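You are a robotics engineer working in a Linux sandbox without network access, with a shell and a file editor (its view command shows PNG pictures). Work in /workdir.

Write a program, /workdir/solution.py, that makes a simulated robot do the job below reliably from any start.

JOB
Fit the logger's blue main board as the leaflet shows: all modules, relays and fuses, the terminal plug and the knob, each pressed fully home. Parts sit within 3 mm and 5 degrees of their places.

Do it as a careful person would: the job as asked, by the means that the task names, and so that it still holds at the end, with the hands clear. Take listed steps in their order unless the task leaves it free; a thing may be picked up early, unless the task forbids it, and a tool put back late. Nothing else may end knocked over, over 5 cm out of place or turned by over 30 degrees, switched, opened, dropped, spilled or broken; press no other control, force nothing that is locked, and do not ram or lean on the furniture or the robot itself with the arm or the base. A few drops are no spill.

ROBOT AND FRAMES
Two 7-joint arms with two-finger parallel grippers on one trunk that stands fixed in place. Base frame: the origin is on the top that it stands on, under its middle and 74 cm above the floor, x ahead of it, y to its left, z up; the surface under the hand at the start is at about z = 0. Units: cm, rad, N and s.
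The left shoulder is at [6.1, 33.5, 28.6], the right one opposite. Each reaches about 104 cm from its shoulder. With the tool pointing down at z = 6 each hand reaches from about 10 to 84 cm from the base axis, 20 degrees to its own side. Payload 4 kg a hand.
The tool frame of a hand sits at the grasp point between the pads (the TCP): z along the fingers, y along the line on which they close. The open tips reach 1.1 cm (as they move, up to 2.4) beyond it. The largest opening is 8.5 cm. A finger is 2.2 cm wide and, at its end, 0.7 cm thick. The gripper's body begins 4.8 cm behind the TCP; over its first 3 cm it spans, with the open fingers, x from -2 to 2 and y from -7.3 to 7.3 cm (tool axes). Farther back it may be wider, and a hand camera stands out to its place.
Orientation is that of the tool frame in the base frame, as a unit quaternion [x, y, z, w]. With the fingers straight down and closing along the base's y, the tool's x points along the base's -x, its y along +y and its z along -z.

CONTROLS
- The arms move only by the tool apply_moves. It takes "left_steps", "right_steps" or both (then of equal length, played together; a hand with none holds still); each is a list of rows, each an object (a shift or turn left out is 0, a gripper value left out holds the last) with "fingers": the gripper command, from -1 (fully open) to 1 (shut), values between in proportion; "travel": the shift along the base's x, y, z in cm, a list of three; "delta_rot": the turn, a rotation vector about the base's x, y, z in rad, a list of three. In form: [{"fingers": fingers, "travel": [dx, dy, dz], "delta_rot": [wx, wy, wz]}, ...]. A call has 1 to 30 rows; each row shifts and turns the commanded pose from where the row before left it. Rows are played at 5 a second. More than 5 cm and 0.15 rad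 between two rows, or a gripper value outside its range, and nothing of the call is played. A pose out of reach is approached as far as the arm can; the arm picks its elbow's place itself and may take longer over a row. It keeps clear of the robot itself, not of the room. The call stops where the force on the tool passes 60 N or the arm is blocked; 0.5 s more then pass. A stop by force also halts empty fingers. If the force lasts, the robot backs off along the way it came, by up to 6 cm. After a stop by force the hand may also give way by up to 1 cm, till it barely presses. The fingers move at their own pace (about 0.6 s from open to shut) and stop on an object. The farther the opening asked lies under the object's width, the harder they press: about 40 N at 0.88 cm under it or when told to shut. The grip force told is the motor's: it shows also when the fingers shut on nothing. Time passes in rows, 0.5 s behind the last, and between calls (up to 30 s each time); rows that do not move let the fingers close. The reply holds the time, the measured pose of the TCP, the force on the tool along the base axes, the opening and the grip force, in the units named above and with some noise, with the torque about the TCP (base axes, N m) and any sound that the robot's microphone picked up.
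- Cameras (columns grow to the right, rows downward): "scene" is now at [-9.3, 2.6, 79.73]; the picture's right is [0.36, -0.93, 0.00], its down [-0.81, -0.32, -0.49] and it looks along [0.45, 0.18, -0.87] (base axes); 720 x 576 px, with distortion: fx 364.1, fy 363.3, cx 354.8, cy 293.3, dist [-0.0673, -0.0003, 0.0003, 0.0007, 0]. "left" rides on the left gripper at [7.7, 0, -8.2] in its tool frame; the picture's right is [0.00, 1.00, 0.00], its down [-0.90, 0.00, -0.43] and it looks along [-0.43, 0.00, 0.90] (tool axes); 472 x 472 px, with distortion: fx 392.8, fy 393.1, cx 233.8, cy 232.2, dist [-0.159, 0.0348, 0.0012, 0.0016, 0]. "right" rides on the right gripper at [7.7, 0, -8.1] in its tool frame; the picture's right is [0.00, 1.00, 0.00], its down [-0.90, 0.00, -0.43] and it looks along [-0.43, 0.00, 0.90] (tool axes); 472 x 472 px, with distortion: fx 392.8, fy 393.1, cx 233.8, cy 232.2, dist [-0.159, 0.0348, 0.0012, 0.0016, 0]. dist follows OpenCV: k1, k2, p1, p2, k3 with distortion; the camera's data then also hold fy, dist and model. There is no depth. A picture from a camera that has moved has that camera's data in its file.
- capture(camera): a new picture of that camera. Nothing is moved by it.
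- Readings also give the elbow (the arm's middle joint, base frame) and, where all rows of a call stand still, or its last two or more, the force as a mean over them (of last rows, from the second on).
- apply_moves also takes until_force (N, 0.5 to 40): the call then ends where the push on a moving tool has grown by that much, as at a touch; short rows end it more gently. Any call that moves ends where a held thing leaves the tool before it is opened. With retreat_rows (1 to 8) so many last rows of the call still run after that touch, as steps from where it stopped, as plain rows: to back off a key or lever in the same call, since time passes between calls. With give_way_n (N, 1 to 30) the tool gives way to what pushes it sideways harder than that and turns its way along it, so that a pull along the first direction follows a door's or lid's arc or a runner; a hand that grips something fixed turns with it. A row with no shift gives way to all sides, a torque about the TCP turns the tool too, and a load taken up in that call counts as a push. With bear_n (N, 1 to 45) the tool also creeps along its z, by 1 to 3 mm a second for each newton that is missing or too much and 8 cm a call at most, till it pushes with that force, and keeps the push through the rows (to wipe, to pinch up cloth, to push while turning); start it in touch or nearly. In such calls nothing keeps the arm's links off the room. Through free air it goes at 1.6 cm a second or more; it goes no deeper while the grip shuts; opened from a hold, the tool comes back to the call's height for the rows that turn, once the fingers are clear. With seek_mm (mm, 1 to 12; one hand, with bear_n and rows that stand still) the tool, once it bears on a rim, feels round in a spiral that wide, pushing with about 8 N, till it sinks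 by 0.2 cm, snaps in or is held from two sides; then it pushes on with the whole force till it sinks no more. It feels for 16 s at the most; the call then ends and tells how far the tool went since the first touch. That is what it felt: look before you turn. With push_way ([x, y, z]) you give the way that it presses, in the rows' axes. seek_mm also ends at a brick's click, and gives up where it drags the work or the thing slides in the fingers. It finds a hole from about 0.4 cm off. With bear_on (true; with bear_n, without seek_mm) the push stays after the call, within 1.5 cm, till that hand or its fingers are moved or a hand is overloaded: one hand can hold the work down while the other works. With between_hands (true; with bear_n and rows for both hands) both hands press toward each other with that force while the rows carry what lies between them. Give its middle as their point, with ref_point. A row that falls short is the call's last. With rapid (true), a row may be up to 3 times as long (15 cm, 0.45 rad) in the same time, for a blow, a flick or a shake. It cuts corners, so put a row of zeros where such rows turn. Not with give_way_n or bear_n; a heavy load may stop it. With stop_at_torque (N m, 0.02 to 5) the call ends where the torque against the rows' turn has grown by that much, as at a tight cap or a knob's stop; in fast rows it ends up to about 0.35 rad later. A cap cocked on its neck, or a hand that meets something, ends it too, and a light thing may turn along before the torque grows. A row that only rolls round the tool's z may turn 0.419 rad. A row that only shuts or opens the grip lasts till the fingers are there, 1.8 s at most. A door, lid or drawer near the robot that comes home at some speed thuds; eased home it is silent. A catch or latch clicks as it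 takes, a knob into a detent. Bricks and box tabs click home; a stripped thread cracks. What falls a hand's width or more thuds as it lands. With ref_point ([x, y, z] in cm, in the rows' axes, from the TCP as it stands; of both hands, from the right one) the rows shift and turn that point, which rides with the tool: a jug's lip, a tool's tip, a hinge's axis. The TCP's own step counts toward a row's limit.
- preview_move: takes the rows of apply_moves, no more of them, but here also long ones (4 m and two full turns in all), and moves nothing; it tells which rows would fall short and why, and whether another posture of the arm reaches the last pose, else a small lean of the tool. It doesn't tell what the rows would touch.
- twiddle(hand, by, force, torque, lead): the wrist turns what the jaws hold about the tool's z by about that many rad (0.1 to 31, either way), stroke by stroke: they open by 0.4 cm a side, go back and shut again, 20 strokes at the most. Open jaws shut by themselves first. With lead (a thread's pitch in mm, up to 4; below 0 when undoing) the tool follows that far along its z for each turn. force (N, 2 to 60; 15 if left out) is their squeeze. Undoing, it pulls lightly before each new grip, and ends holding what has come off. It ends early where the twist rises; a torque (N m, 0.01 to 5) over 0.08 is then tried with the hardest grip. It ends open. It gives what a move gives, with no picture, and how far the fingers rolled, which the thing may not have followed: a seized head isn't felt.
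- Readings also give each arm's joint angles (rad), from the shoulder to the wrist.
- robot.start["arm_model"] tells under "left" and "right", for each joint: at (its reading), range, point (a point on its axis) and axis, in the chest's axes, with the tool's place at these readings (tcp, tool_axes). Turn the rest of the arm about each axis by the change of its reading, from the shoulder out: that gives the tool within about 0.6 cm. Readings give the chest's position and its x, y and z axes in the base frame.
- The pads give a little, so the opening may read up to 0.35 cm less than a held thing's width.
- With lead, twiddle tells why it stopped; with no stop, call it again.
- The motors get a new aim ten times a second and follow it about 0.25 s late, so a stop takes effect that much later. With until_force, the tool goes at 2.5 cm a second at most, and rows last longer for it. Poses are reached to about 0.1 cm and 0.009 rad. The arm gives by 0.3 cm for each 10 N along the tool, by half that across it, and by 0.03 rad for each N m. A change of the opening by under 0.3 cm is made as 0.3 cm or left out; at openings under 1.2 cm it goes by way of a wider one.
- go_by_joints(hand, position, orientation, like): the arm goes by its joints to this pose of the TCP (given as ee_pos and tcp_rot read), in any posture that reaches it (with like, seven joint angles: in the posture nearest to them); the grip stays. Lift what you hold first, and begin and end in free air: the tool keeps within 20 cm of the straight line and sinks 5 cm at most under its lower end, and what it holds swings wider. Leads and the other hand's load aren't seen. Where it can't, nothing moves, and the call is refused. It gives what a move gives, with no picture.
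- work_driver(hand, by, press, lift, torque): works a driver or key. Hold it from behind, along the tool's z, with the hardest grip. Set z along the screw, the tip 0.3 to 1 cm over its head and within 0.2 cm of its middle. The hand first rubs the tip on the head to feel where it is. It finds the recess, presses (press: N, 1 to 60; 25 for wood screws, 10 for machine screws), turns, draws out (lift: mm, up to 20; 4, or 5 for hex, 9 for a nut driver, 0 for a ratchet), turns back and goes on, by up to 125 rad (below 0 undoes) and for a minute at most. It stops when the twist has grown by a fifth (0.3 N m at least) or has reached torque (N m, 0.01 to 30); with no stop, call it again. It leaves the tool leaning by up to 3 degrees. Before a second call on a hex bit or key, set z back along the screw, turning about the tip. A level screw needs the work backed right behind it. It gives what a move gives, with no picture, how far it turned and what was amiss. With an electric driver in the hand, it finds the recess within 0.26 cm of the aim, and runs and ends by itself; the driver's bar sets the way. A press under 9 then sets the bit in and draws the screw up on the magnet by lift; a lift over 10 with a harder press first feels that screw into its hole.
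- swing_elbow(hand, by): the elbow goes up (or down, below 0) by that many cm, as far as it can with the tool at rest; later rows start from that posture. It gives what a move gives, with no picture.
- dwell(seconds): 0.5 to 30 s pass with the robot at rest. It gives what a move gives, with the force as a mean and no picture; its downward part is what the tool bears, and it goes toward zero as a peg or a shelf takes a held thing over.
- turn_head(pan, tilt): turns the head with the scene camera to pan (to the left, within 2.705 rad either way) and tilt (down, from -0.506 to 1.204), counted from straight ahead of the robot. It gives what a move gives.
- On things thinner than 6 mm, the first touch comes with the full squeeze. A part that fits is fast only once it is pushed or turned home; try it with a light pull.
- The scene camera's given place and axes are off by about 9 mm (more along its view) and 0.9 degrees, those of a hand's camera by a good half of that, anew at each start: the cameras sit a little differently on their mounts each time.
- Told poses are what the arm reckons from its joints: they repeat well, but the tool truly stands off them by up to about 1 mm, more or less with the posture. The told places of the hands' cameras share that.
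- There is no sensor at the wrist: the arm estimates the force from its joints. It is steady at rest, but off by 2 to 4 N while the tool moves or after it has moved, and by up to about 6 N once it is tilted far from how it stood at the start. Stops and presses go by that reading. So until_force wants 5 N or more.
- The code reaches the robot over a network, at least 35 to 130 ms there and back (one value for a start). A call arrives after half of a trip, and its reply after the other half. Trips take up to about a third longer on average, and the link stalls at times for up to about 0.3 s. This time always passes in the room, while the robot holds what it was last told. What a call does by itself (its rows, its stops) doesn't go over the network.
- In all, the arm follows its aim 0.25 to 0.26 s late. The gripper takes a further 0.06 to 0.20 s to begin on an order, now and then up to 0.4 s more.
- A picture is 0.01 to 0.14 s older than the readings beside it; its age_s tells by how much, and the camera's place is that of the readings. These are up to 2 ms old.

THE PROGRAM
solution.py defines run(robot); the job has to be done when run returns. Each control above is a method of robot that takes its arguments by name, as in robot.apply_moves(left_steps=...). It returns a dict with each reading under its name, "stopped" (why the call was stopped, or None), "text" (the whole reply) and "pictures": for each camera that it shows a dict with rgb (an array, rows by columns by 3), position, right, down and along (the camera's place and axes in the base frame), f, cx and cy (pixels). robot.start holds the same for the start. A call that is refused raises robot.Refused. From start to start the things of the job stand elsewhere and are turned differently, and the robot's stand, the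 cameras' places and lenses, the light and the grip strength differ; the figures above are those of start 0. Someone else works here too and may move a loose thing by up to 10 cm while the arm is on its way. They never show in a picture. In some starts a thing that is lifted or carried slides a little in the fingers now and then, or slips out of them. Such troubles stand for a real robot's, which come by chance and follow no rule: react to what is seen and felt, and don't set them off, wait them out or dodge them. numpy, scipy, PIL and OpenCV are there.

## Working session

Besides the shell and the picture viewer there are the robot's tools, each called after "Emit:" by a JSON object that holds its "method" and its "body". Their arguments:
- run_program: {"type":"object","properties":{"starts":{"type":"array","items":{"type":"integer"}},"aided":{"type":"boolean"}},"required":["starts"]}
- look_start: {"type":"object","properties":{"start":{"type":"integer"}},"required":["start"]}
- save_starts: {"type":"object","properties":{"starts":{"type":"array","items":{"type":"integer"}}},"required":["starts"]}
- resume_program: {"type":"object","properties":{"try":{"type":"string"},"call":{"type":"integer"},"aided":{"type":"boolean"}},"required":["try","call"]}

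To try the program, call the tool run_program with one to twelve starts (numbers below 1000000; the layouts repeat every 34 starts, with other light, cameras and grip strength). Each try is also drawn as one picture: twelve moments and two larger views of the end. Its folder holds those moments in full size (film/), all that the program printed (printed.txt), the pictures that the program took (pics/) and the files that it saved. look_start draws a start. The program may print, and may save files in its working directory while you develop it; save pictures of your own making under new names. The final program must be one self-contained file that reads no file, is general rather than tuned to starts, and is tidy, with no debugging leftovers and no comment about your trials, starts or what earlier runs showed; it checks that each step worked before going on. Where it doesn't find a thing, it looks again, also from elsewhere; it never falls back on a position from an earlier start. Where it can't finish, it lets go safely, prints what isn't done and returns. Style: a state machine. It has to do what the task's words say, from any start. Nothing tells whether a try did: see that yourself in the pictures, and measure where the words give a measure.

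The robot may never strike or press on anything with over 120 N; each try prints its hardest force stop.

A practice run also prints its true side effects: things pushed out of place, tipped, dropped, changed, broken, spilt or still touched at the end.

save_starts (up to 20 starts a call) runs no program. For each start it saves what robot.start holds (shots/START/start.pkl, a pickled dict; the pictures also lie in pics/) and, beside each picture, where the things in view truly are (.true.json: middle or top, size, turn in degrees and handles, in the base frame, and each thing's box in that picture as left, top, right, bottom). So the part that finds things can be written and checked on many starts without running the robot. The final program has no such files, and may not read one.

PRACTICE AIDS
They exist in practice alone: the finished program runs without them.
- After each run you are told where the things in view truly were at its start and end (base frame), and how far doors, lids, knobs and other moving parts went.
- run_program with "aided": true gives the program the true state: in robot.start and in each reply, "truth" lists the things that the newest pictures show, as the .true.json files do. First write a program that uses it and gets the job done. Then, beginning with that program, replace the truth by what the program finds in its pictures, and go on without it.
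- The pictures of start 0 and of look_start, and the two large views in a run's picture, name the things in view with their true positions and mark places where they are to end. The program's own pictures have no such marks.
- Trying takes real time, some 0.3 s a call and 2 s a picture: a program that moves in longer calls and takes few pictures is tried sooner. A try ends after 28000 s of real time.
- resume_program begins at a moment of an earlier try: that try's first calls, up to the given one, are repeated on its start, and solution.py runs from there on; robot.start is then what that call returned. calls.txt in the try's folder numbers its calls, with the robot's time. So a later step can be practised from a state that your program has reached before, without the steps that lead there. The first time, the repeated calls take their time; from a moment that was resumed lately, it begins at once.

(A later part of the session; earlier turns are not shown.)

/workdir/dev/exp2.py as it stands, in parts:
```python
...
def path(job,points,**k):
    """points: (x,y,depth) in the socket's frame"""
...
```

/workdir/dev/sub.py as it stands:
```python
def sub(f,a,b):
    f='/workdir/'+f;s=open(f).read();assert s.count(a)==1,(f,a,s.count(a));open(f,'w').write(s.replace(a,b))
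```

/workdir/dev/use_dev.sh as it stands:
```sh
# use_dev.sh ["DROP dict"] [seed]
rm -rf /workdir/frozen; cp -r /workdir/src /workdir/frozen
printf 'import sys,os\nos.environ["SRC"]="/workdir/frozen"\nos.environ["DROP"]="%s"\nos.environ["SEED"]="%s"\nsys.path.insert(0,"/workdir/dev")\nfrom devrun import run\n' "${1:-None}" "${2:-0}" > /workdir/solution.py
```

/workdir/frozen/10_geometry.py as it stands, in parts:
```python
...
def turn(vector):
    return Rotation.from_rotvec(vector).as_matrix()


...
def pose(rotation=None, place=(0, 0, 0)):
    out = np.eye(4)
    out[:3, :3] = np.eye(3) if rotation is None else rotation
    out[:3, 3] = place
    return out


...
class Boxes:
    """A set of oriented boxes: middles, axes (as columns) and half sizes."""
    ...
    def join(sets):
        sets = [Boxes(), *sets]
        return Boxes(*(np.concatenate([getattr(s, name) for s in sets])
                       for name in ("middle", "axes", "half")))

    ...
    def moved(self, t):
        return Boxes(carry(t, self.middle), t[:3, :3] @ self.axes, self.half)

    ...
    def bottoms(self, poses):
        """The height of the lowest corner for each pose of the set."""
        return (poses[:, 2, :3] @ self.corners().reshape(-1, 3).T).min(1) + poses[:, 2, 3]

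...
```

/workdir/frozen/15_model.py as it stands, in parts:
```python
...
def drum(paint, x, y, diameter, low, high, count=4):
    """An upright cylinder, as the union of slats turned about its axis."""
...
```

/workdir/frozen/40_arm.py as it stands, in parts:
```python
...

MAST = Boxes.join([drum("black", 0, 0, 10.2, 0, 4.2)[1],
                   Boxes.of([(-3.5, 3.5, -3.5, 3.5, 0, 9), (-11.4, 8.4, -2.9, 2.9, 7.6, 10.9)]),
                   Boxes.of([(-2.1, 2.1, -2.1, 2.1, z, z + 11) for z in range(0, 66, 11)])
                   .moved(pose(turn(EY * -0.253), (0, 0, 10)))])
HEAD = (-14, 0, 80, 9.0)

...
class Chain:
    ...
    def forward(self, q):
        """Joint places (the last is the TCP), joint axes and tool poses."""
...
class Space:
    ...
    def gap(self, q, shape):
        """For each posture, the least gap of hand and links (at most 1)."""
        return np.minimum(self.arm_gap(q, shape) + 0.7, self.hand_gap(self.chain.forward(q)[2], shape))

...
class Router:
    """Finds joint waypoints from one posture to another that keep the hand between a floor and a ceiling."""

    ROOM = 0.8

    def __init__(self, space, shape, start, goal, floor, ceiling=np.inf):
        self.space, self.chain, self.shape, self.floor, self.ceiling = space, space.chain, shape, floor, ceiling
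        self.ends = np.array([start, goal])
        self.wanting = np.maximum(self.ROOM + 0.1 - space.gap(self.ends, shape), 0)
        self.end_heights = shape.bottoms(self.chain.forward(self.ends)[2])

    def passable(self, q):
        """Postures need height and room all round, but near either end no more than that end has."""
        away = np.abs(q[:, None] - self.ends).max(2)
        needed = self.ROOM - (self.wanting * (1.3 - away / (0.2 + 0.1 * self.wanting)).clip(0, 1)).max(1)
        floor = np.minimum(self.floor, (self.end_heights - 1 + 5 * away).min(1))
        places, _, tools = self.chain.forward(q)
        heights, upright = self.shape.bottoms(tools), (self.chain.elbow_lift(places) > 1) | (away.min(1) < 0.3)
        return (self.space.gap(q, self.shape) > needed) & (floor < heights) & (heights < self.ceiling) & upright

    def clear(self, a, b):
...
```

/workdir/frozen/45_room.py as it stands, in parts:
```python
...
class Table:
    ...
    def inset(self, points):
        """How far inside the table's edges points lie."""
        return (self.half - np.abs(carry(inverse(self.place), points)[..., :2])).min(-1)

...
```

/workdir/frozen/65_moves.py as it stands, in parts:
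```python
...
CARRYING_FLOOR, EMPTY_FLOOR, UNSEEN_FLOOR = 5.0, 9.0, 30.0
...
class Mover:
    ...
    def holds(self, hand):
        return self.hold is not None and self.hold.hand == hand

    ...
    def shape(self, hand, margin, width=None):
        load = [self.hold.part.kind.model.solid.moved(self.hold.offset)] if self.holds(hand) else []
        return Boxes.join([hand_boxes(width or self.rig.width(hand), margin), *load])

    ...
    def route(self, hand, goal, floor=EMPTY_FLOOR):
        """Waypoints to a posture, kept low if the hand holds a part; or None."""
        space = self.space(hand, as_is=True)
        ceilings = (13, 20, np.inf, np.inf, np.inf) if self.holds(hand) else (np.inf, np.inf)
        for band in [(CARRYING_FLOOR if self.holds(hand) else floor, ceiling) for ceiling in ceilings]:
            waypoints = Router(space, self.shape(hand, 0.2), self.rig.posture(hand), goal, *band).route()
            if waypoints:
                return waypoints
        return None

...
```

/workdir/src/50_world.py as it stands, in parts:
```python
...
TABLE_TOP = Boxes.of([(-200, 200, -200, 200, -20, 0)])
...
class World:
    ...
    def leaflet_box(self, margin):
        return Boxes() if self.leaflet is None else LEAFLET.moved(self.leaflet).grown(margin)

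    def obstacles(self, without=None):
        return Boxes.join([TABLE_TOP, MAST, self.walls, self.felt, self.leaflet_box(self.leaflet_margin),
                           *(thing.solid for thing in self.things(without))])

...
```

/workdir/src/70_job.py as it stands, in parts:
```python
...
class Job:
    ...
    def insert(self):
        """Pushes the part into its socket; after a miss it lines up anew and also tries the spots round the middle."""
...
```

```bash
cd /workdir; cat > /tmp/e.py <<'EOF'
import sys;sys.path.insert(0,'dev')
from sub import sub
f='src/40_arm.py'
sub(f,'''MAST = Boxes.join([drum(''','''POLE = pose(turn(EY * -0.253), (0, 0, 10))
MAST = Boxes.join([drum(''')
sub(f,'''                   Boxes.of([(-2.1, 2.1, -2.1, 2.1, z, z + 11) for z in range(0, 66, 11)])
                   .moved(pose(turn(EY * -0.253), (0, 0, 10)))])
''','''                   Boxes.of([(-2.1, 2.1, -2.1, 2.1, z, z + 11) for z in range(0, 66, 11)]).moved(POLE)])
BEHIND_MAST = Boxes.of([(-70, 0, -0.5, 0.5, -8, 66)]).moved(POLE)     # a fence, so that no arm winds round the mast
''')
sub(f,'''    """Finds joint waypoints from one posture to another that keep the hand between a floor and a ceiling."""

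    ROOM = 0.8

    def __init__(self, space, shape, start, goal, floor, ceiling=np.inf):
        self.space, self.chain, self.shape, self.floor, self.ceiling = space, space.chain, shape, floor, ceiling
        self.ends = np.array([start, goal])
        self.wanting = np.maximum(self.ROOM + 0.1 - space.gap(self.ends, shape), 0)
        self.end_heights = shape.bottoms(self.chain.forward(self.ends)[2])
''','''    """Finds joint waypoints that keep the hand between a floor and a ceiling, and over a table if one is given."""

    ROOM, BORDER = 0.8, 10.0

    def __init__(self, space, shape, start, goal, floor, ceiling=np.inf, table=None):
        self.space, self.chain, self.shape, self.floor, self.ceiling = space, space.chain, shape, floor, ceiling
        self.ends, self.table = np.array([start, goal]), table
        self.wanting = np.maximum(self.ROOM + 0.1 - space.gap(self.ends, shape), 0)
        self.end_tools = self.chain.forward(self.ends)[2]
        self.end_heights = shape.bottoms(self.end_tools)

    def over_table(self, tools):
        if self.table is None:
            return True
        return self.table.inset(tools[:, :3, 3]) > min(self.BORDER, self.table.inset(self.end_tools[:, :3, 3]).min() - 2)
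''')
sub(f,'''        return (self.space.gap(q, self.shape) > needed) & (floor < heights) & (heights < self.ceiling) & upright
''','''        within = (floor < heights) & (heights < self.ceiling) & self.over_table(tools)
        return (self.space.gap(q, self.shape) > needed) & within & upright
''')
sub('src/50_world.py','''        return Boxes.join([TABLE_TOP, MAST, self.walls, self.felt, self.leaflet_box(self.leaflet_margin),
''','''        return Boxes.join([TABLE_TOP, MAST, BEHIND_MAST, self.walls, self.felt, self.leaflet_box(self.leaflet_margin),
''')
sub('src/65_moves.py','''        """Waypoints to a posture, kept low if the hand holds a part; or None."""
        space = self.space(hand, as_is=True)
        ceilings = (13, 20, np.inf, np.inf, np.inf) if self.holds(hand) else (np.inf, np.inf)
        for band in [(CARRYING_FLOOR if self.holds(hand) else floor, ceiling) for ceiling in ceilings]:
''','''        """Waypoints to a posture, kept low and over the table if the hand holds a part; or None."""
        space = self.space(hand, as_is=True)
        carrying = [(CARRYING_FLOOR, ceiling, self.world.table) for ceiling in (13, 20, 30, 45)]
        for band in carrying if self.holds(hand) else [(floor, np.inf)] * 2:
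''')
EOF
python3 /tmp/e.py; awk 'length>120' src/*.py; (OMP_NUM_THREADS=1 python3 dev/t_plan.py "range(0,17)" > /tmp/p1.txt 2>&1 &) ; OMP_NUM_THREADS=1 timeout 560 python3 dev/t_plan.py "range(17,34)" > /tmp/p2.txt 2>&1; cat /tmp/p1.txt /tmp/p2.txt | cut -c1-420
```

```text
        return self.table.inset(tools[:, :3, 3]) > min(self.BORDER, self.table.inset(self.end_tools[:, :3, 3]).min() - 2)
0 [array([-0.6,  0.1,  0.8]), array([0.6, 0.3, 0.8])] disp L0>0b:1.8 | cont L0>0b:1.7 | driv L0>0b:1.7 | shun R20l>20lt:3.5 L5l>5lb:2.1 (5s) | rela L60h>30lb:6.0 | rela R30l>60ht:7.2 L5l>5lb:1.6 | red  L3h>3ht_:3.8 L48h>40lb:7.0 (10s) | blue L43l>45hb:8.8 (7s) | plug L40l>50ht:4.6 L10l>10lb:2.4 (6s) | knob R5l>5lb:2.8
1 [array([-0.4,  0.1,  0.5]), array([-0.6,  0.1,  0.8])] disp R0>0b:2.7 | cont R0>0b:2.2 | driv R5l>5lb:2.5 | shun R10l>10lb:3.6 | rela R40h>50lb:7.3 (7s) | rela R50h>40lb:6.0 | red  L3l>3lt_:3.4 L58h>30lb:7.3 (14s) | blue R2>2t_:5.0 L58h>30lb:7.8 (14s) | plug L5l>5lt_:3.6 R60h>30lb:6.8 (6s) | knob L0>0b:2.3
2 [array([-0.4,  0.1,  0.8]), array([-0.6,  0.1,  0.8])] disp R0>0b:2.0 | cont R5l>5lb:3.4 | driv L0>0b:1.7 | shun R0>0b:2.7 | rela L45l>45hb:6.4 | rela R60h>30lb:5.6 | red  L58h>30lb:7.2 (6s) | blue R3h>3ht_:3.5 R58h>30lb:8.3 (18s) | knob L0>0b:2.8
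3 [array([-0.4,  0.1,  0.5]), array([-0.6,  0.1,  0.8])] disp R0>0b:2.1 | cont R0>0b:2.0 | driv L0>0b:1.8 | shun L5l>5lb:2.8 | rela R45l>45ht:4.3 R15l>15lb:2.4 | rela L25l>65ht:5.8 R5l>5lb:2.0 | red  R3h>3ht_:3.9 R58h>30lb:7.5 (12s) | blue R2>2t_:4.4 L58h>30lb:7.0 | plug R40l>50ht:4.6 R5l>5lb:1.5 | knob L0>0b:2.3
4 [array([-0.6,  0.1,  0.5]), array([-0.6,  0.1,  0.8])] disp L5l>5lb:1.8 | cont L0>0b:1.8 | driv R0>0b:1.8 | shun L0>0b:2.3 | rela R45l>45ht:4.3 R15l>15lb:2.2 (5s) | rela L0>0t_:3.0 R55h>35lb:6.1 | red  R53h>35lb:7.0 | blue R58h>30lb:7.7 | plug L35l>55ht:5.4 L0>0b:1.9 | knob R5l>5lb:1.8
5 [array([-0.4,  0.1,  0.8]), array([-0.4,  0.1,  0.8])] disp R0>0b:2.2 | cont L0>0b:2.3 | driv R25l>25lb:5.4 | shun L0>0b:2.0 | rela R40l>50hb:5.4 | rela L15l>15lt_:5.7 R50h>40lb:5.7 | red  L58h>30lb:7.3 | blue R58h>30lb:8.8 (6s) | plug R60h>30lb:6.0 | knob L0>0b:1.9
6 [array([-0.4,  0.1,  0.8]), array([-0.6,  0.1,  0.8])] disp R10l>10lb:3.8 | cont R5h>5hb:2.5 | driv R0>0b:2.0 | shun R0>0b:1.8 | rela T2.8[89>90 f0.0] Tr4.4[11>0 f0.2] R5l>5lb:2.5 (21s) | rela L40l>50ht:4.6 L0>0b:1.9 | red  L58h>30lb:7.6 (12s) | blue L48h>40lb:7.0 | plug L5h>5ht_:3.3 R60h>30lb:6.5 | knob R0>0b:1.9
7 [array([-0.4,  0.1,  0.8]), array([-0.4,  0.1,  0.8])] disp R0>0b:1.8 | cont L5l>5lb:2.0 | driv R0>0b:1.6 | shun L5l>5lb:2.1 | rela L15l>15lt_:5.6 R55h>35lb:5.5 (6s) | rela L45h>45lb:9.8 (10s) | red  L3l>3lt_:4.2 L58h>30lb:6.9 (6s) | blue R3l>3lt_:4.0 L58h>30lb:7.0 (5s) | plug R45h>45lt:4.7 R5h>5hb:2.1 (5s) | knob R5l>5lb:2.1
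8 [array([-0.2,  0.1,  0.8]), array([-0.6,  0.1,  0.8])] disp R0>0b:2.1 | cont R0>0b:2.0 | shun L20l>20lb:4.1 | rela R45l>45ht:4.5 L0>0b:1.6 | rela R45l>45ht:4.4 R10l>10lb:2.4 | red  L43l>45hb:7.1 | blue L2>2t_:3.7 R43h>45lb:7.0 (13s) | plug R45l>45ht:5.1 L0>0b:1.5 | knob L5h>5hb:3.0
9 [array([-0.6,  0.1,  0.8]), array([0.2, 0.3, 0.8])] disp L25h>25hb:4.7 | cont R0>0b:3.0 | driv L0>0b:1.8 | shun R0>0b:2.3 | rela R50h>40lb:5.7 | rela R0>0t_:2.4 L55h>35lb:6.0 | red  L2>2t_:4.3 L48h>40lb:7.5 (13s) | blue L58h>30lb:6.9 | plug R0>0t_:2.5 L60h>30lb:6.6 | knob R10l>10lb:3.0
10 [array([0. , 0.1, 0.8]), array([-0.6,  0.1,  0.8])] disp L0>0b:1.8 | cont L5l>5lb:2.6 | driv L15l>15lb:3.4 | shun R10l>10lb:3.9 | rela R35l>35lt_:4.9 R55h>35lb:6.1 | rela R15l>15lt_:2.9 R55h>35lb:5.7 | red  L2>2t_:3.6 L58h>30lb:7.7 (17s) | blue L53h>35lb:8.0 | plug R60h>30lb:6.6 | knob L5h>5hb:3.0 (6s)
11 [array([-0.4,  0.1,  0.8]), array([-0.6,  0.1,  0.8])] disp R0>0b:2.1 | cont L5l>5lb:2.2 | driv R0>0b:2.7 | shun L0>0b:2.0 | rela R45h>45lt:4.2 R15l>15lb:2.3 | red  R43l>45hb:8.6 (9s) | blue L3l>3lt_:3.2 L58h>30lb:7.2 (11s) | plug R20l>20lt_:3.8 L60h>30lb:6.7 | knob L0>0b:2.4
12 [array([-0.6,  0.1,  0.8]), array([-0.6,  0.1,  0.8])] disp L0>0b:1.5 | cont R0>0b:2.5 | driv L0>0b:2.1 | shun R5l>5lb:2.1 | rela R35l>55ht:4.7 R0>0b:1.6 | rela R20l>20lt_:3.1 R60h>30lb:6.7 | red  L36l>22lt_:5.5 R53h>35lb:7.2 (9s) | blue R43h>45lb:7.5 (9s) | plug L0>0t_:3.1 R60h>30lb:6.3 | knob L0>0b:2.2
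13 [array([-0.6,  0.1,  0.8]), array([-0.6,  0.1,  0.8])] disp L0>0b:1.6 | cont R0>0b:2.6 | driv L0>0b:2.3 | shun L5l>5lb:3.1 | rela L45h>45lb:6.5 | rela L25l>65ht:7.7 R0>0b:1.3 | red  L58h>30lb:7.4 (9s) | plug R60h>30lb:6.5 | knob R15l>15lb:2.7
17 [array([0. , 0.1, 0.8]), array([-0.6,  0.1,  0.8])] disp L0>0b:2.1 | cont L0>0b:2.1 | driv R5l>5lb:2.4 | shun R5l>5lb:2.5 | rela R25l>25lt_:3.5 R60h>30lb:6.1 | rela L40l>50ht:6.1 R15l>15lb:2.4 | red  L48h>40lb:7.0 | blue R2>2t_:4.3 L48h>40lb:6.8 | plug R60h>30lb:6.5 | knob R15l>15lb:3.0
18 [array([-0.4,  0.1,  0.5]), array([-0.6,  0.1,  0.8])] disp R0>0b:2.0 | cont R10h>10hb:3.4 | driv L5l>5lb:2.9 | shun R0>0b:2.0 | rela L35l>55ht:5.5 L0>0b:2.1 | rela R60h>30lb:6.0 | red  L58h>30lb:7.8 (10s) | blue L8l>8lt_:4.0 L58h>30lb:7.0 (22s) | plug R60h>30lb:6.4 | knob L0>0b:2.2
19 [array([-0.6,  0.1,  0.8]), array([-0.2,  0.1,  0.8])] disp L0>0b:1.7 | cont R5l>5lb:4.2 | driv L0>0b:2.4 | shun R0>0b:2.0 | rela L30l>60ht:6.6 R0>0b:1.6 | rela R60h>30lb:6.6 | red  L8l>8lt_:3.8 L43h>45lb:7.5 (13s) | plug R60h>30lb:6.7 | knob L15l>15lb:3.6
20 [array([-0.6,  0.1,  0.8]), array([-0.6,  0.1,  0.8])] disp L0>0b:2.2 | cont R0>0b:2.4 | driv L0>0b:1.9 | shun L0>0b:1.7 | rela L15l>15lt_:3.7 R50h>40lb:5.7 | rela R50h>40lb:6.2 | red  L18l>18lt_:5.2 L58h>30lb:6.9 (8s) | blue L2>2t_:3.3 L58h>30lb:7.5 (8s) | plug L35l>55ht:4.9 R5l>5lb:1.8 | knob L10l>10lb:2.8
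21 [array([0. , 0.1, 0.8]), array([-0.6,  0.1,  0.8])] disp R0>0b:1.9 | cont L0>0b:1.9 | shun R5l>5lb:2.4 | rela R40l>50ht:5.2 R10l>10lb:1.6 | rela R65h>25lb:6.9 | red  L48h>40lb:7.1 | blue R58h>30lb:6.7 | plug R30l>30lt_:4.0 R60h>30lb:6.4 | knob R10l>10lb:3.1
22 [array([-0.6,  0.1,  0.8]), array([-0.6,  0.1,  0.8])] disp R0>0b:2.4 | cont L0>0b:1.8 | driv R0>0b:1.7 | shun L5l>5lb:2.7 | rela R60h>30lb:5.8 | rela R65h>25lb:7.1 | red  R48h>40lb:7.0 | blue L13l>13lt_:3.8 R43h>45lb:7.2 (12s) | plug L20l>20lt_:6.1 L60h>30lb:6.5 | knob L10l>10lb:2.6
23 [array([-0.6,  0.1,  0.8]), array([0.2, 0.1, 0.8])] disp L20l>20lb:3.6 | driv R0>0b:2.4 | shun R0>0b:2.7 | rela L55h>35lb:5.6 | rela L45h>45lb:7.0 | red  L22l>22lt_:5.3 L58h>30lb:7.3 | blue L58h>30lb:7.4 (11s) | plug L40l>50ht:4.6 R5l>5lb:2.5 (7s) | knob R10l>10lb:2.9
24 [array([-0.6,  0.1,  0.5]), array([-0.6,  0.1,  0.8])] cont R0>0b:2.7 | driv R10l>10lb:2.9 | shun R10l>10lb:2.4 | rela R40h>50lb:6.2 | rela L0>0t_:3.1 R45l>45hb:5.6 | red  L2>2t_:3.4 R48h>40lb:7.6 (16s) | blue R2>2t_:4.5 L58h>30lb:7.4 (13s) | plug R60h>30lb:6.4 | knob R0>0b:1.8
25 [array([-0.6,  0.1,  0.8]), array([-0.6,  0.1,  0.8])] disp R5l>5lb:2.4 | cont R0>0b:2.6 | driv L0>0b:1.8 | shun L10h>10hb:3.4 | rela L50h>40lt:4.5 L0>0b:1.9 | rela R60h>30lb:6.1 | red  L13l>13lt_:4.4 R48h>40lb:7.2 (8s) | blue L58h>30lb:7.3 (6s) | plug L60h>30lb:6.5 | knob R5l>5lb:1.9
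26 [array([-0.6,  0.1,  0.8]), array([-0.2,  0.1,  0.8])] disp L0>0b:2.7 | cont L0>0b:1.7 | driv R10l>10lb:2.4 | shun R0>0b:1.7 | rela R0>0t_:2.5 R60h>30lb:5.8 | rela R35l>55hb:7.5 (5s) | red  R3l>3lt_:3.5 R43l>45hb:6.6 (8s) | blue L43l>45hb:7.0 (5s) | plug R15l>15lt_:3.8 R60h>30lb:7.0 (10s) | knob L10l>10lb:2.8
27 [array([-0.6,  0.1,  0.8]), array([-0.2,  0.1,  0.8])] disp R0>0b:2.6 | cont R15l>15lb:4.6 | driv R0>0b:1.8 | shun L0>0b:2.1 | rela R40l>50ht:4.5 R5l>5lb:1.7 | rela L25l>65ht:6.2 L0>0b:1.8 | red  L3l>3lt_:4.6 L58h>30lb:6.9 | blue R43l>45hb:7.3 (7s) | plug R35l>55ht:4.8 R5l>5lb:1.7 | knob L0>0b:1.9
28 [array([-0.6,  0.1,  0.8]), array([-0.6,  0.1,  0.8])] disp L0>0b:2.1 | cont R0>0b:2.3 | driv L0>0b:2.1 | shun L0>0b:2.0 | rela R30l>60hb:6.0 | rela R45h>45lb:6.1 | red  R58h>30lb:6.9 | blue R58h>30lb:9.6 | plug R40l>50ht:4.8 L0>0b:1.7 | knob L10l>10lb:2.5
29 [array([-0.2,  0.1,  0.8]), array([-0.6,  0.1,  0.8])] disp L0>0b:1.8 | cont L0>0b:1.8 | driv R0>0b:1.5 | shun R0>0b:1.8 | rela R60h>30lb:5.7 | rela R30l>60ht:5.0 R5l>5lb:1.8 | red  R3l>3lt_:3.8 R58h>30lb:7.7 (13s) | blue L58h>30lb:6.8 | plug R60h>30lb:6.3 | knob R0>0b:2.2
30 [array([-0.4,  0.1,  0.8]), array([-0.6,  0.1,  0.8])] disp R0>0b:2.0 | cont R10l>10lb:3.5 | shun R5l>5lb:2.0 | rela R40h>50lt:4.7 R0>0b:1.5 | rela R30l>30lt_:4.5 R55h>35lb:5.7 | red  R3l>3lt_:4.0 R58h>30lb:7.7 (20s) | blue R58h>30lb:7.9 (9s) | plug R60h>30lb:6.0 | knob R10l>10lb:2.7
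31 [array([-0.6,  0.1,  0.8]), array([0.4, 0.3, 0.8])] disp Tr5.5[0>0 f0.0] L0>0b:2.2 | cont R0>0b:2.6 | driv L5l>5lb:2.4 | shun R0>0b:2.2 | rela R0>0t_:2.8 L50h>40lb:5.4 | rela R10l>10lt_:5.2 L50h>40lb:5.7 (6s) | red  L2>2t_:4.1 L48h>40lb:6.8 (9s) | blue L48h>40lb:6.8 | plug L60h>30lb:7.0 | knob L0>0b:1.7
32 [array([-0.6,  0.1,  0.8]), array([-0.6,  0.1,  0.8])] disp R0>0b:2.1 | cont L0>0b:1.7 | driv L0>0b:1.8 | shun L0>0b:2.1 | rela L40l>50ht:5.3 R5l>5lb:1.5 | rela R60h>30lb:5.8 | red  L58h>30lb:6.8 | blue R22l>22lt_:5.7 L58h>30lb:6.9 | plug L50h>40lt:4.8 L0>0b:1.9 (6s) | knob R0>0b:1.7
33 [array([-0.2,  0.1,  0.8]), array([-0.6,  0.1,  0.8])] disp L0>0b:1.8 | cont R25l>25lb:5.0 | driv L15l>15lb:3.2 | shun R10l>10lb:2.8 | rela R65h>25lb:7.5 | rela R10l>10lt_:3.7 L55h>35lb:5.9 | red  L58h>30lb:7.4 (8s) | blue L3l>3lt_:3.7 R58h>30lb:7.3 (24s) | plug R60h>30lb:6.6 | knob R10h>10hb:2.2
```

```bash
cd /workdir; cat > /tmp/e.py <<'EOF'
import sys;sys.path.insert(0,'dev')
from sub import sub
f='src/40_arm.py'
sub(f,'''        self.end_tools = self.chain.forward(self.ends)[2]
        self.end_heights = shape.bottoms(self.end_tools)

    def over_table(self, tools):
        if self.table is None:
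            return True
        return self.table.inset(tools[:, :3, 3]) > min(self.BORDER, self.table.inset(self.end_tools[:, :3, 3]).min() - 2)
''','''        tools = self.chain.forward(self.ends)[2]
        self.end_heights, self.border = shape.bottoms(tools), min(self.BORDER, self.inset(tools).min() - 2)

    def inset(self, tools):
        return np.full(len(tools), np.inf) if self.table is None else self.table.inset(tools[:, :3, 3])
''')
sub(f,'''& self.over_table(tools)''','''& (self.inset(tools) > self.border)''')
EOF
python3 /tmp/e.py; awk 'length>120' src/*.py; sleep 60; tail -3 /tmp/p1.txt | cut -c1-420; sh dev/use_dev.sh
```

```text
13 [array([-0.6,  0.1,  0.8]), array([-0.6,  0.1,  0.8])] disp L0>0b:1.6 | cont R0>0b:2.6 | driv L0>0b:2.3 | shun L5l>5lb:3.1 | rela L45h>45lb:6.5 | rela L25l>65ht:7.7 R0>0b:1.3 | red  L58h>30lb:7.4 (9s) | plug R60h>30lb:6.5 | knob R15l>15lb:2.7
14 [array([0. , 0.1, 0.8]), array([-0.6,  0.1,  0.8])] disp R0>0b:1.7 | cont R5l>5lb:2.1 | driv L5l>5lb:3.0 | shun R15l>15lb:2.5 | rela R25l>65ht:5.4 R5l>5lb:1.7 | red  L3h>3ht_:3.5 L58h>30lb:7.4 (19s) | blue L58h>30lb:6.9 | plug L25l>65ht:6.4 L0>0b:1.8 | knob R15l>15lb:2.8
15 [array([0. , 0.1, 0.8]), array([-0.6,  0.1,  0.8])] disp L0>0b:2.0 | cont L0>0b:2.2 | driv L5l>5lb:3.1 | shun R15l>15lb:3.1 | rela R55h>35lb:5.6 | rela R35l>55ht:5.1 L0>0b:2.5 (8s) | red  R22l>22lt_:5.4 L43l>45hb:7.1 (13s) | blue L43l>45hb:7.6 (10s) | plug R60h>30lb:6.2 | knob R15l>15lb:3.3
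```

Emit:
{"method": "run_program", "body": {"starts": [68,81,62,65,42,48,49,50], "aided": true}}

```text
start 68: the program ran to its end; ended at 1479 s after 682 calls; force stops 0; side effects: none; picture: runs/041_start68/film.png
truly, at the start (base frame, cm): blue main board middle [40.9, 26.6, 2.1], turned -145.0 degrees; display module middle [41.2, 56.6, 0.9], turned 70.0 degrees; controller module middle [37.1, 46.5, 0.9], turned -58.0 degrees; red driver module middle [31.3, 4.8, 1.4], turned 144.0 degrees; purple shunt module middle [6.7, 23.6, 1.0], turned 62.0 degrees; orange relay middle [28.8, 38.0, 1.1], turned -173.0 degrees; orange relay middle [18.2, 17.8, 1.1], turned 158.0 degrees; red blade fuse middle [63.8, 32.4, 0.2], turned -11.0 degrees; blue blade fuse middle [50.7, 40.8, 0.2], turned 107.0 degrees; green terminal plug middle [23.5, 20.7, 0.8], turned 40.0 degrees; silver knob middle [18.3, 29.8, 0.9], turned -160.0 degrees; logger leaflet middle [51.6, 1.3, 13.3], turned -137.0 degrees; fuse stand middle [59.4, 48.8, 0.6], turned -135.0 degrees
truly, at the end (base frame, cm): blue main board middle [40.9, 26.6, 2.1], turned -145.0 degrees; display module middle [48.2, 27.0, 3.0], turned -146.0 degrees; controller module middle [45.6, 31.5, 3.0], turned -146.0 degrees; red driver module middle [42.0, 22.7, 3.4], turned -145.0 degrees; purple shunt module middle [39.5, 27.3, 3.1], turned -145.0 degrees; orange relay middle [34.9, 22.7, 4.0], turned -145.0 degrees; orange relay middle [37.4, 19.1, 4.0], turned -145.0 degrees; red blade fuse middle [45.0, 36.0, 3.2], turned 35.0 degrees; blue blade fuse middle [41.7, 33.7, 3.2], turned 34.0 degrees; green terminal plug middle [37.3, 30.5, 3.2], turned -145.0 degrees; silver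 knob middle [32.2, 25.9, 3.9], turned -130.0 degrees
All parts are fitted.SUMMARY calls 682 pics 680 t 1479 real 1201 (robot 817) fitted 10 setbacks

start 81: the program ran to its end; ended at 1638 s after 761 calls; force stops 0; side effects: none; picture: runs/041_start81/film.png
truly, at the start (base frame, cm): blue main board middle [22.6, 5.2, 2.1], turned -156.0 degrees; display module middle [38.7, 25.9, 0.9], turned 114.0 degrees; controller module middle [26.1, 29.1, 0.9], turned 172.0 degrees; red driver module middle [21.6, -25.2, 1.4], turned 18.0 degrees; purple shunt module middle [10.7, -21.7, 1.0], turned 138.0 degrees; orange relay middle [33.1, -11.1, 1.1], turned -129.0 degrees; orange relay middle [18.1, -17.0, 1.1], turned -1.0 degrees; red blade fuse middle [30.6, 19.8, 0.2], turned 171.0 degrees; green terminal plug middle [22.9, -16.1, 0.8], turned 56.0 degrees; silver knob middle [30.6, -25.6, 0.9], turned -60.0 degrees; logger leaflet middle [54.9, 9.1, 13.3], turned -95.0 degrees; fuse stand middle [27.5, 36.5, 0.6], turned -90.0 degrees
truly, at the end (base frame, cm): blue main board middle [22.6, 5.2, 2.1], turned -156.0 degrees; display module middle [29.8, 4.3, 3.0], turned -156.0 degrees; controller module middle [28.0, 9.2, 2.9], turned -156.0 degrees; red driver module middle [22.9, 1.2, 3.4], turned -156.0 degrees; purple shunt module middle [21.3, 6.1, 3.1], turned -155.0 degrees; orange relay middle [17.7, -1.6, 4.0], turned -156.0 degrees; orange relay middle [15.9, 2.4, 4.0], turned -156.0 degrees; red blade fuse middle [28.2, 13.6, 3.3], turned 22.0 degrees; blue blade fuse middle [24.5, 12.0, 3.2], turned -157.0 degrees; green terminal plug middle [19.7, 9.7, 3.2], turned -156.0 degrees; silver knob middle [13.8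, 6.1, 3.9], turned -18.0 degrees
All parts are fitted.SUMMARY calls 761 pics 758 t 1638 real 1260 (robot 844) fitted 10 setbacks 6:pick: part as planned x1; 6:line_up: for the fingers x1;

start 62: the program ran to its end; ended at 1338 s after 627 calls; force stops 0; side effects: none; picture: runs/041_start62/film.png
truly, at the start (base frame, cm): blue main board middle [30.6, 6.1, 2.1], turned 85.0 degrees; display module middle [35.7, 26.6, 0.9], turned -84.0 degrees; controller module middle [16.3, 22.6, 0.9], turned -142.0 degrees; red driver module middle [25.4, -19.5, 1.4], turned -101.0 degrees; purple shunt module middle [18.2, -15.9, 1.0], turned 122.0 degrees; orange relay middle [38.1, -15.6, 1.1], turned 149.0 degrees; orange relay middle [4.6, -23.4, 1.1], turned 159.0 degrees; red blade fuse middle [16.9, 34.0, 0.2], turned 14.0 degrees; blue blade fuse middle [8.0, 8.1, 0.2], turned -134.0 degrees; green terminal plug middle [26.3, -11.2, 0.8], turned -132.0 degrees; silver knob middle [11.8, -0.6, 0.9], turned 178.0 degrees; logger leaflet middle [55.3, 11.4, 13.3], turned -85.0 degrees; fuse stand middle [27.5, 36.5, 0.6], turned -90.0 degrees
truly, at the end (base frame, cm): blue main board middle [30.6, 6.1, 2.1], turned 85.0 degrees; display module middle [26.2, 0.2, 3.0], turned 85.0 degrees; controller module middle [31.4, -0.6, 3.0], turned 85.0 degrees; red driver module middle [27.0, 7.8, 3.4], turned 84.0 degrees; purple shunt module middle [32.1, 6.7, 3.0], turned 85.0 degrees; orange relay middle [27.1, 13.7, 4.0], turned 84.0 degrees; orange relay middle [31.5, 13.3, 4.0], turned 84.0 degrees; red blade fuse middle [35.2, -3.0, 3.2], turned 86.0 degrees; blue blade fuse middle [35.6, 1.0, 3.2], turned 83.0 degrees; green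 terminal plug middle [36.0, 6.3, 3.2], turned 85.0 degrees; silver knob middle [35.7, 13.2, 3.9], turned -153.0 degrees
All parts are fitted.SUMMARY calls 627 pics 625 t 1338 real 1031 (robot 664) fitted 10 setbacks 5:inspect:ger where it was x1;

start 65: the program ran to its end; ended at 1392 s after 669 calls; force stops 0; side effects: none; picture: runs/041_start65/film.png
truly, at the start (base frame, cm): blue main board middle [42.9, 10.4, 2.1], turned 165.0 degrees; display module middle [77.9, -15.8, 0.9], turned 41.0 degrees; controller module middle [65.6, -8.1, 0.9], turned -131.0 degrees; red driver module middle [13.7, -3.1, 1.4], turned -74.0 degrees; purple shunt module middle [23.2, 25.0, 1.0], turned 167.0 degrees; orange relay middle [11.8, 12.0, 1.1], turned -75.0 degrees; orange relay middle [8.5, 6.0, 1.1], turned 44.0 degrees; red blade fuse middle [63.1, 12.8, 0.2], turned 88.0 degrees; blue blade fuse middle [74.4, 19.7, 0.2], turned -93.0 degrees; green terminal plug middle [15.6, 3.9, 0.8], turned 146.0 degrees; silver knob middle [24.2, 3.0, 0.9], turned -175.0 degrees; logger leaflet middle [48.2, -23.7, 13.3], turned -179.0 degrees
truly, at the end (base frame, cm): blue main board middle [42.9, 10.4, 2.1], turned 165.0 degrees; display module middle [47.9, 5.1, 3.0], turned 164.0 degrees; controller module middle [49.7, 10.0, 2.9], turned 165.0 degrees; red driver module middle [40.6, 7.1, 3.4], turned 164.0 degrees; purple shunt module middle [42.5, 11.9, 3.0], turned 165.0 degrees; orange relay middle [34.9, 8.2, 4.0], turned 164.0 degrees; orange relay middle [36.1, 12.5, 4.0], turned 164.0 degrees; red blade fuse middle [52.7, 13.3, 3.2], turned -13.0 degrees; blue blade fuse middle [48.8, 14.3, 3.2], turned -16.0 degrees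; green terminal plug middle [43.6, 15.7, 3.2], turned 164.0 degrees; silver knob middle [36.8, 16.6, 3.9], turned -97.0 degrees
All parts are fitted.SUMMARY calls 669 pics 668 t 1392 real 1125 (robot 725) fitted 10 setbacks 6:inspect:an't be made out x1; 7:pick: part as planned x1;

start 42: the program ran to its end; ended at 1555 s after 755 calls; force stops 0; side effects: none; picture: runs/041_start42/film.png
truly, at the start (base frame, cm): blue main board middle [25.7, -14.1, 2.1], turned -171.0 degrees; display module middle [27.3, 12.6, 0.9], turned 55.0 degrees; controller module middle [15.2, 15.5, 0.9], turned -74.0 degrees; purple shunt module middle [8.4, -3.4, 1.0], turned -55.0 degrees; orange relay middle [35.4, -30.4, 1.1], turned -14.0 degrees; orange relay middle [33.8, -37.4, 1.1], turned 88.0 degrees; red blade fuse middle [24.1, 36.8, 0.2], turned 94.0 degrees; blue blade fuse middle [35.4, 32.3, 0.2], turned -85.0 degrees; green terminal plug middle [36.3, -46.1, 0.8], turned 29.0 degrees; silver knob middle [27.0, -35.0, 0.9], turned -44.0 degrees; logger leaflet middle [56.3, -0.1, 13.3], turned -83.0 degrees
truly, at the end (base frame, cm): blue main board middle [25.7, -14.1, 2.1], turned -171.0 degrees; display module middle [32.5, -16.8, 3.0], turned -171.0 degrees; controller module middle [32.0, -11.6, 2.9], turned -171.0 degrees; red driver module middle [24.9, -18.0, 3.4], turned -171.0 degrees; purple shunt module middle [24.7, -12.8, 3.1], turned -171.0 degrees; orange relay middle [19.3, -19.4, 4.0], turned -172.0 degrees; orange relay middle [18.6, -15.0, 4.0], turned -170.0 degrees; red blade fuse middle [33.4, -7.3, 3.1], turned 9.0 degrees; blue blade fuse middle [29.4, -8.0, 3.2], turned 9.0 degrees; green terminal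 plug middle [24.1, -9.0, 3.2], turned -171.0 degrees; silver knob middle [17.5, -10.9, 3.9], turned -66.0 degrees
All parts are fitted.SUMMARY calls 755 pics 752 t 1555 real 1241 (robot 826) fitted 10 setbacks 7:approach: it was measured x1; 7:inspect:ger where it was x1;

start 48: the program ran to its end; ended at 3554 s after 1618 calls; force stops 0; side effects: none; picture: runs/041_start48/film.png
truly, at the start (base frame, cm): blue main board middle [27.5, -15.0, 2.1], turned -90.0 degrees; display module middle [32.0, 7.5, 0.9], turned -85.0 degrees; controller module middle [11.0, 3.3, 0.9], turned -142.0 degrees; red driver module middle [18.7, -33.0, 1.4], turned -23.0 degrees; purple shunt module middle [29.4, -35.7, 1.0], turned -72.0 degrees; orange relay middle [43.6, -52.4, 1.1], turned -155.0 degrees; red blade fuse middle [49.8, 18.7, 0.2], turned -130.0 degrees; blue blade fuse middle [24.2, 25.9, 0.2], turned 18.0 degrees; green terminal plug middle [33.2, -30.7, 0.8], turned -118.0 degrees; silver knob middle [28.1, -42.4, 0.9], turned -157.0 degrees; logger leaflet middle [50.0, -14.9, 13.3], turned -91.0 degrees
truly, at the end (base frame, cm): blue main board middle [27.5, -15.0, 2.1], turned -90.0 degrees; display module middle [31.3, -8.8, 3.0], turned -90.0 degrees; controller module middle [26.1, -8.4, 2.9], turned -90.0 degrees; red driver module middle [31.3, -16.4, 3.4], turned -90.0 degrees; purple shunt module middle [26.1, -15.8, 3.0], turned -90.0 degrees; orange relay middle [31.7, -22.2, 4.0], turned -90.0 degrees; orange relay middle [27.3, -22.2, 4.0], turned -90.0 degrees; red blade fuse middle [22.1, -6.4, 3.1], turned 90.0 degrees; blue blade fuse middle [22.1, -10.5, 3.1], turned 90.0 degrees; green terminal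 plug middle [22.2, -15.8, 3.2], turned -90.0 degrees; silver knob middle [23.1, -22.6, 3.9], turned -34.0 degrees
All parts are fitted.SUMMARY calls 1618 pics 1616 t 3554 real 2449 (robot 1633) fitted 10 setbacks 8:carry:t of the fingers x1; 9:carry:t of the fingers x2; 9:pick: part as planned x4; 9:inspect:an't be made out x6;

start 49: the program ran to its end; ended at 1386 s after 625 calls; force stops 0; side effects: none; picture: runs/041_start49/film.png
truly, at the start (base frame, cm): blue main board middle [27.5, -25.0, 2.1], turned -90.0 degrees; display module middle [40.4, 10.9, 0.9], turned -18.0 degrees; controller module middle [14.7, -4.7, 0.9], turned 127.0 degrees; red driver module middle [7.2, -19.6, 1.4], turned 58.0 degrees; purple shunt module middle [31.8, -43.4, 1.0], turned -25.0 degrees; orange relay middle [35.9, -57.2, 1.1], turned -23.0 degrees; orange relay middle [39.6, -20.8, 1.1], turned -126.0 degrees; red blade fuse middle [7.6, 8.4, 0.2], turned 22.0 degrees; blue blade fuse middle [32.1, -5.6, 0.2], turned 153.0 degrees; green terminal plug middle [23.5, -47.1, 0.8], turned -26.0 degrees; silver knob middle [5.5, -56.7, 0.9], turned -80.0 degrees; logger leaflet middle [56.3, -29.9, 13.3], turned -88.0 degrees; fuse stand middle [27.5, 6.5, 0.6], turned -90.0 degrees
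truly, at the end (base frame, cm): blue main board middle [27.5, -25.0, 2.1], turned -90.0 degrees; display module middle [31.3, -18.8, 3.0], turned -90.0 degrees; controller module middle [26.1, -18.4, 2.9], turned -90.0 degrees; red driver module middle [31.3, -26.4, 3.4], turned -90.0 degrees; purple shunt module middle [26.1, -25.8, 3.1], turned -90.0 degrees; orange relay middle [31.7, -32.2, 4.0], turned -90.0 degrees; orange relay middle [27.3, -32.2, 4.0], turned -90.0 degrees; red blade fuse middle [22.1, -16.5, 3.2], turned 90.0 degrees; blue blade fuse middle [22.1, -20.4, 3.3], turned 89.0 degrees; green terminal plug middle [22.2, -25.8, 3.2], turned -90.0 degrees; silver knob middle [23.1, -32.6, 3.9], turned 3.0 degrees
All parts are fitted.SUMMARY calls 625 pics 624 t 1386 real 1120 (robot 730) fitted 10 setbacks

start 50: the program ran to its end; ended at 1606 s after 751 calls; force stops 0; side effects: none; picture: runs/041_start50/film.png
truly, at the start (base frame, cm): blue main board middle [27.5, -14.5, 2.1], turned -89.0 degrees; display module middle [32.4, 6.7, 0.9], turned 53.0 degrees; controller module middle [10.1, -4.0, 0.9], turned -108.0 degrees; red driver module middle [6.2, -20.7, 1.4], turned -173.0 degrees; purple shunt module middle [29.9, -41.7, 1.0], turned 104.0 degrees; orange relay middle [18.8, -36.0, 1.1], turned 117.0 degrees; orange relay middle [25.8, -31.5, 1.1], turned 92.0 degrees; red blade fuse middle [6.0, -12.9, 0.2], turned -120.0 degrees; blue blade fuse middle [40.1, 17.6, 0.2], turned 150.0 degrees; green terminal plug middle [13.1, -20.6, 0.8], turned -124.0 degrees; silver knob middle [32.0, -32.7, 0.9], turned 175.0 degrees; logger leaflet middle [55.4, -13.2, 13.3], turned -98.0 degrees
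truly, at the end (base frame, cm): blue main board middle [27.5, -14.5, 2.1], turned -89.0 degrees; display module middle [31.2, -8.3, 3.0], turned -89.0 degrees; controller module middle [26.0, -8.0, 2.9], turned -89.0 degrees; red driver module middle [31.3, -15.8, 3.4], turned -89.0 degrees; purple shunt module middle [26.1, -15.3, 3.1], turned -89.0 degrees; orange relay middle [27.4, -21.7, 4.0], turned -89.0 degrees; orange relay middle [31.8, -21.6, 4.0], turned -89.0 degrees; red blade fuse middle [21.9, -6.1, 3.3], turned -87.0 degrees; blue blade fuse middle [22.0, -10.1, 3.2], turned 92.0 degrees; green terminal plug middle [22.2, -15.5, 3.2], turned -89.0 degrees; silver knob middle [23.2, -22.2, 3.9], turned -115.0 degrees
All parts are fitted.SUMMARY calls 751 pics 749 t 1606 real 1302 (robot 850) fitted 10 setbacks 2:inspect:an't be made out x1; 2:inspect:ger where it was x1; 2:carry:t of the fingers x1; 4:pick:t of the fingers x1; 8:carry:t of the fingers x1;
```

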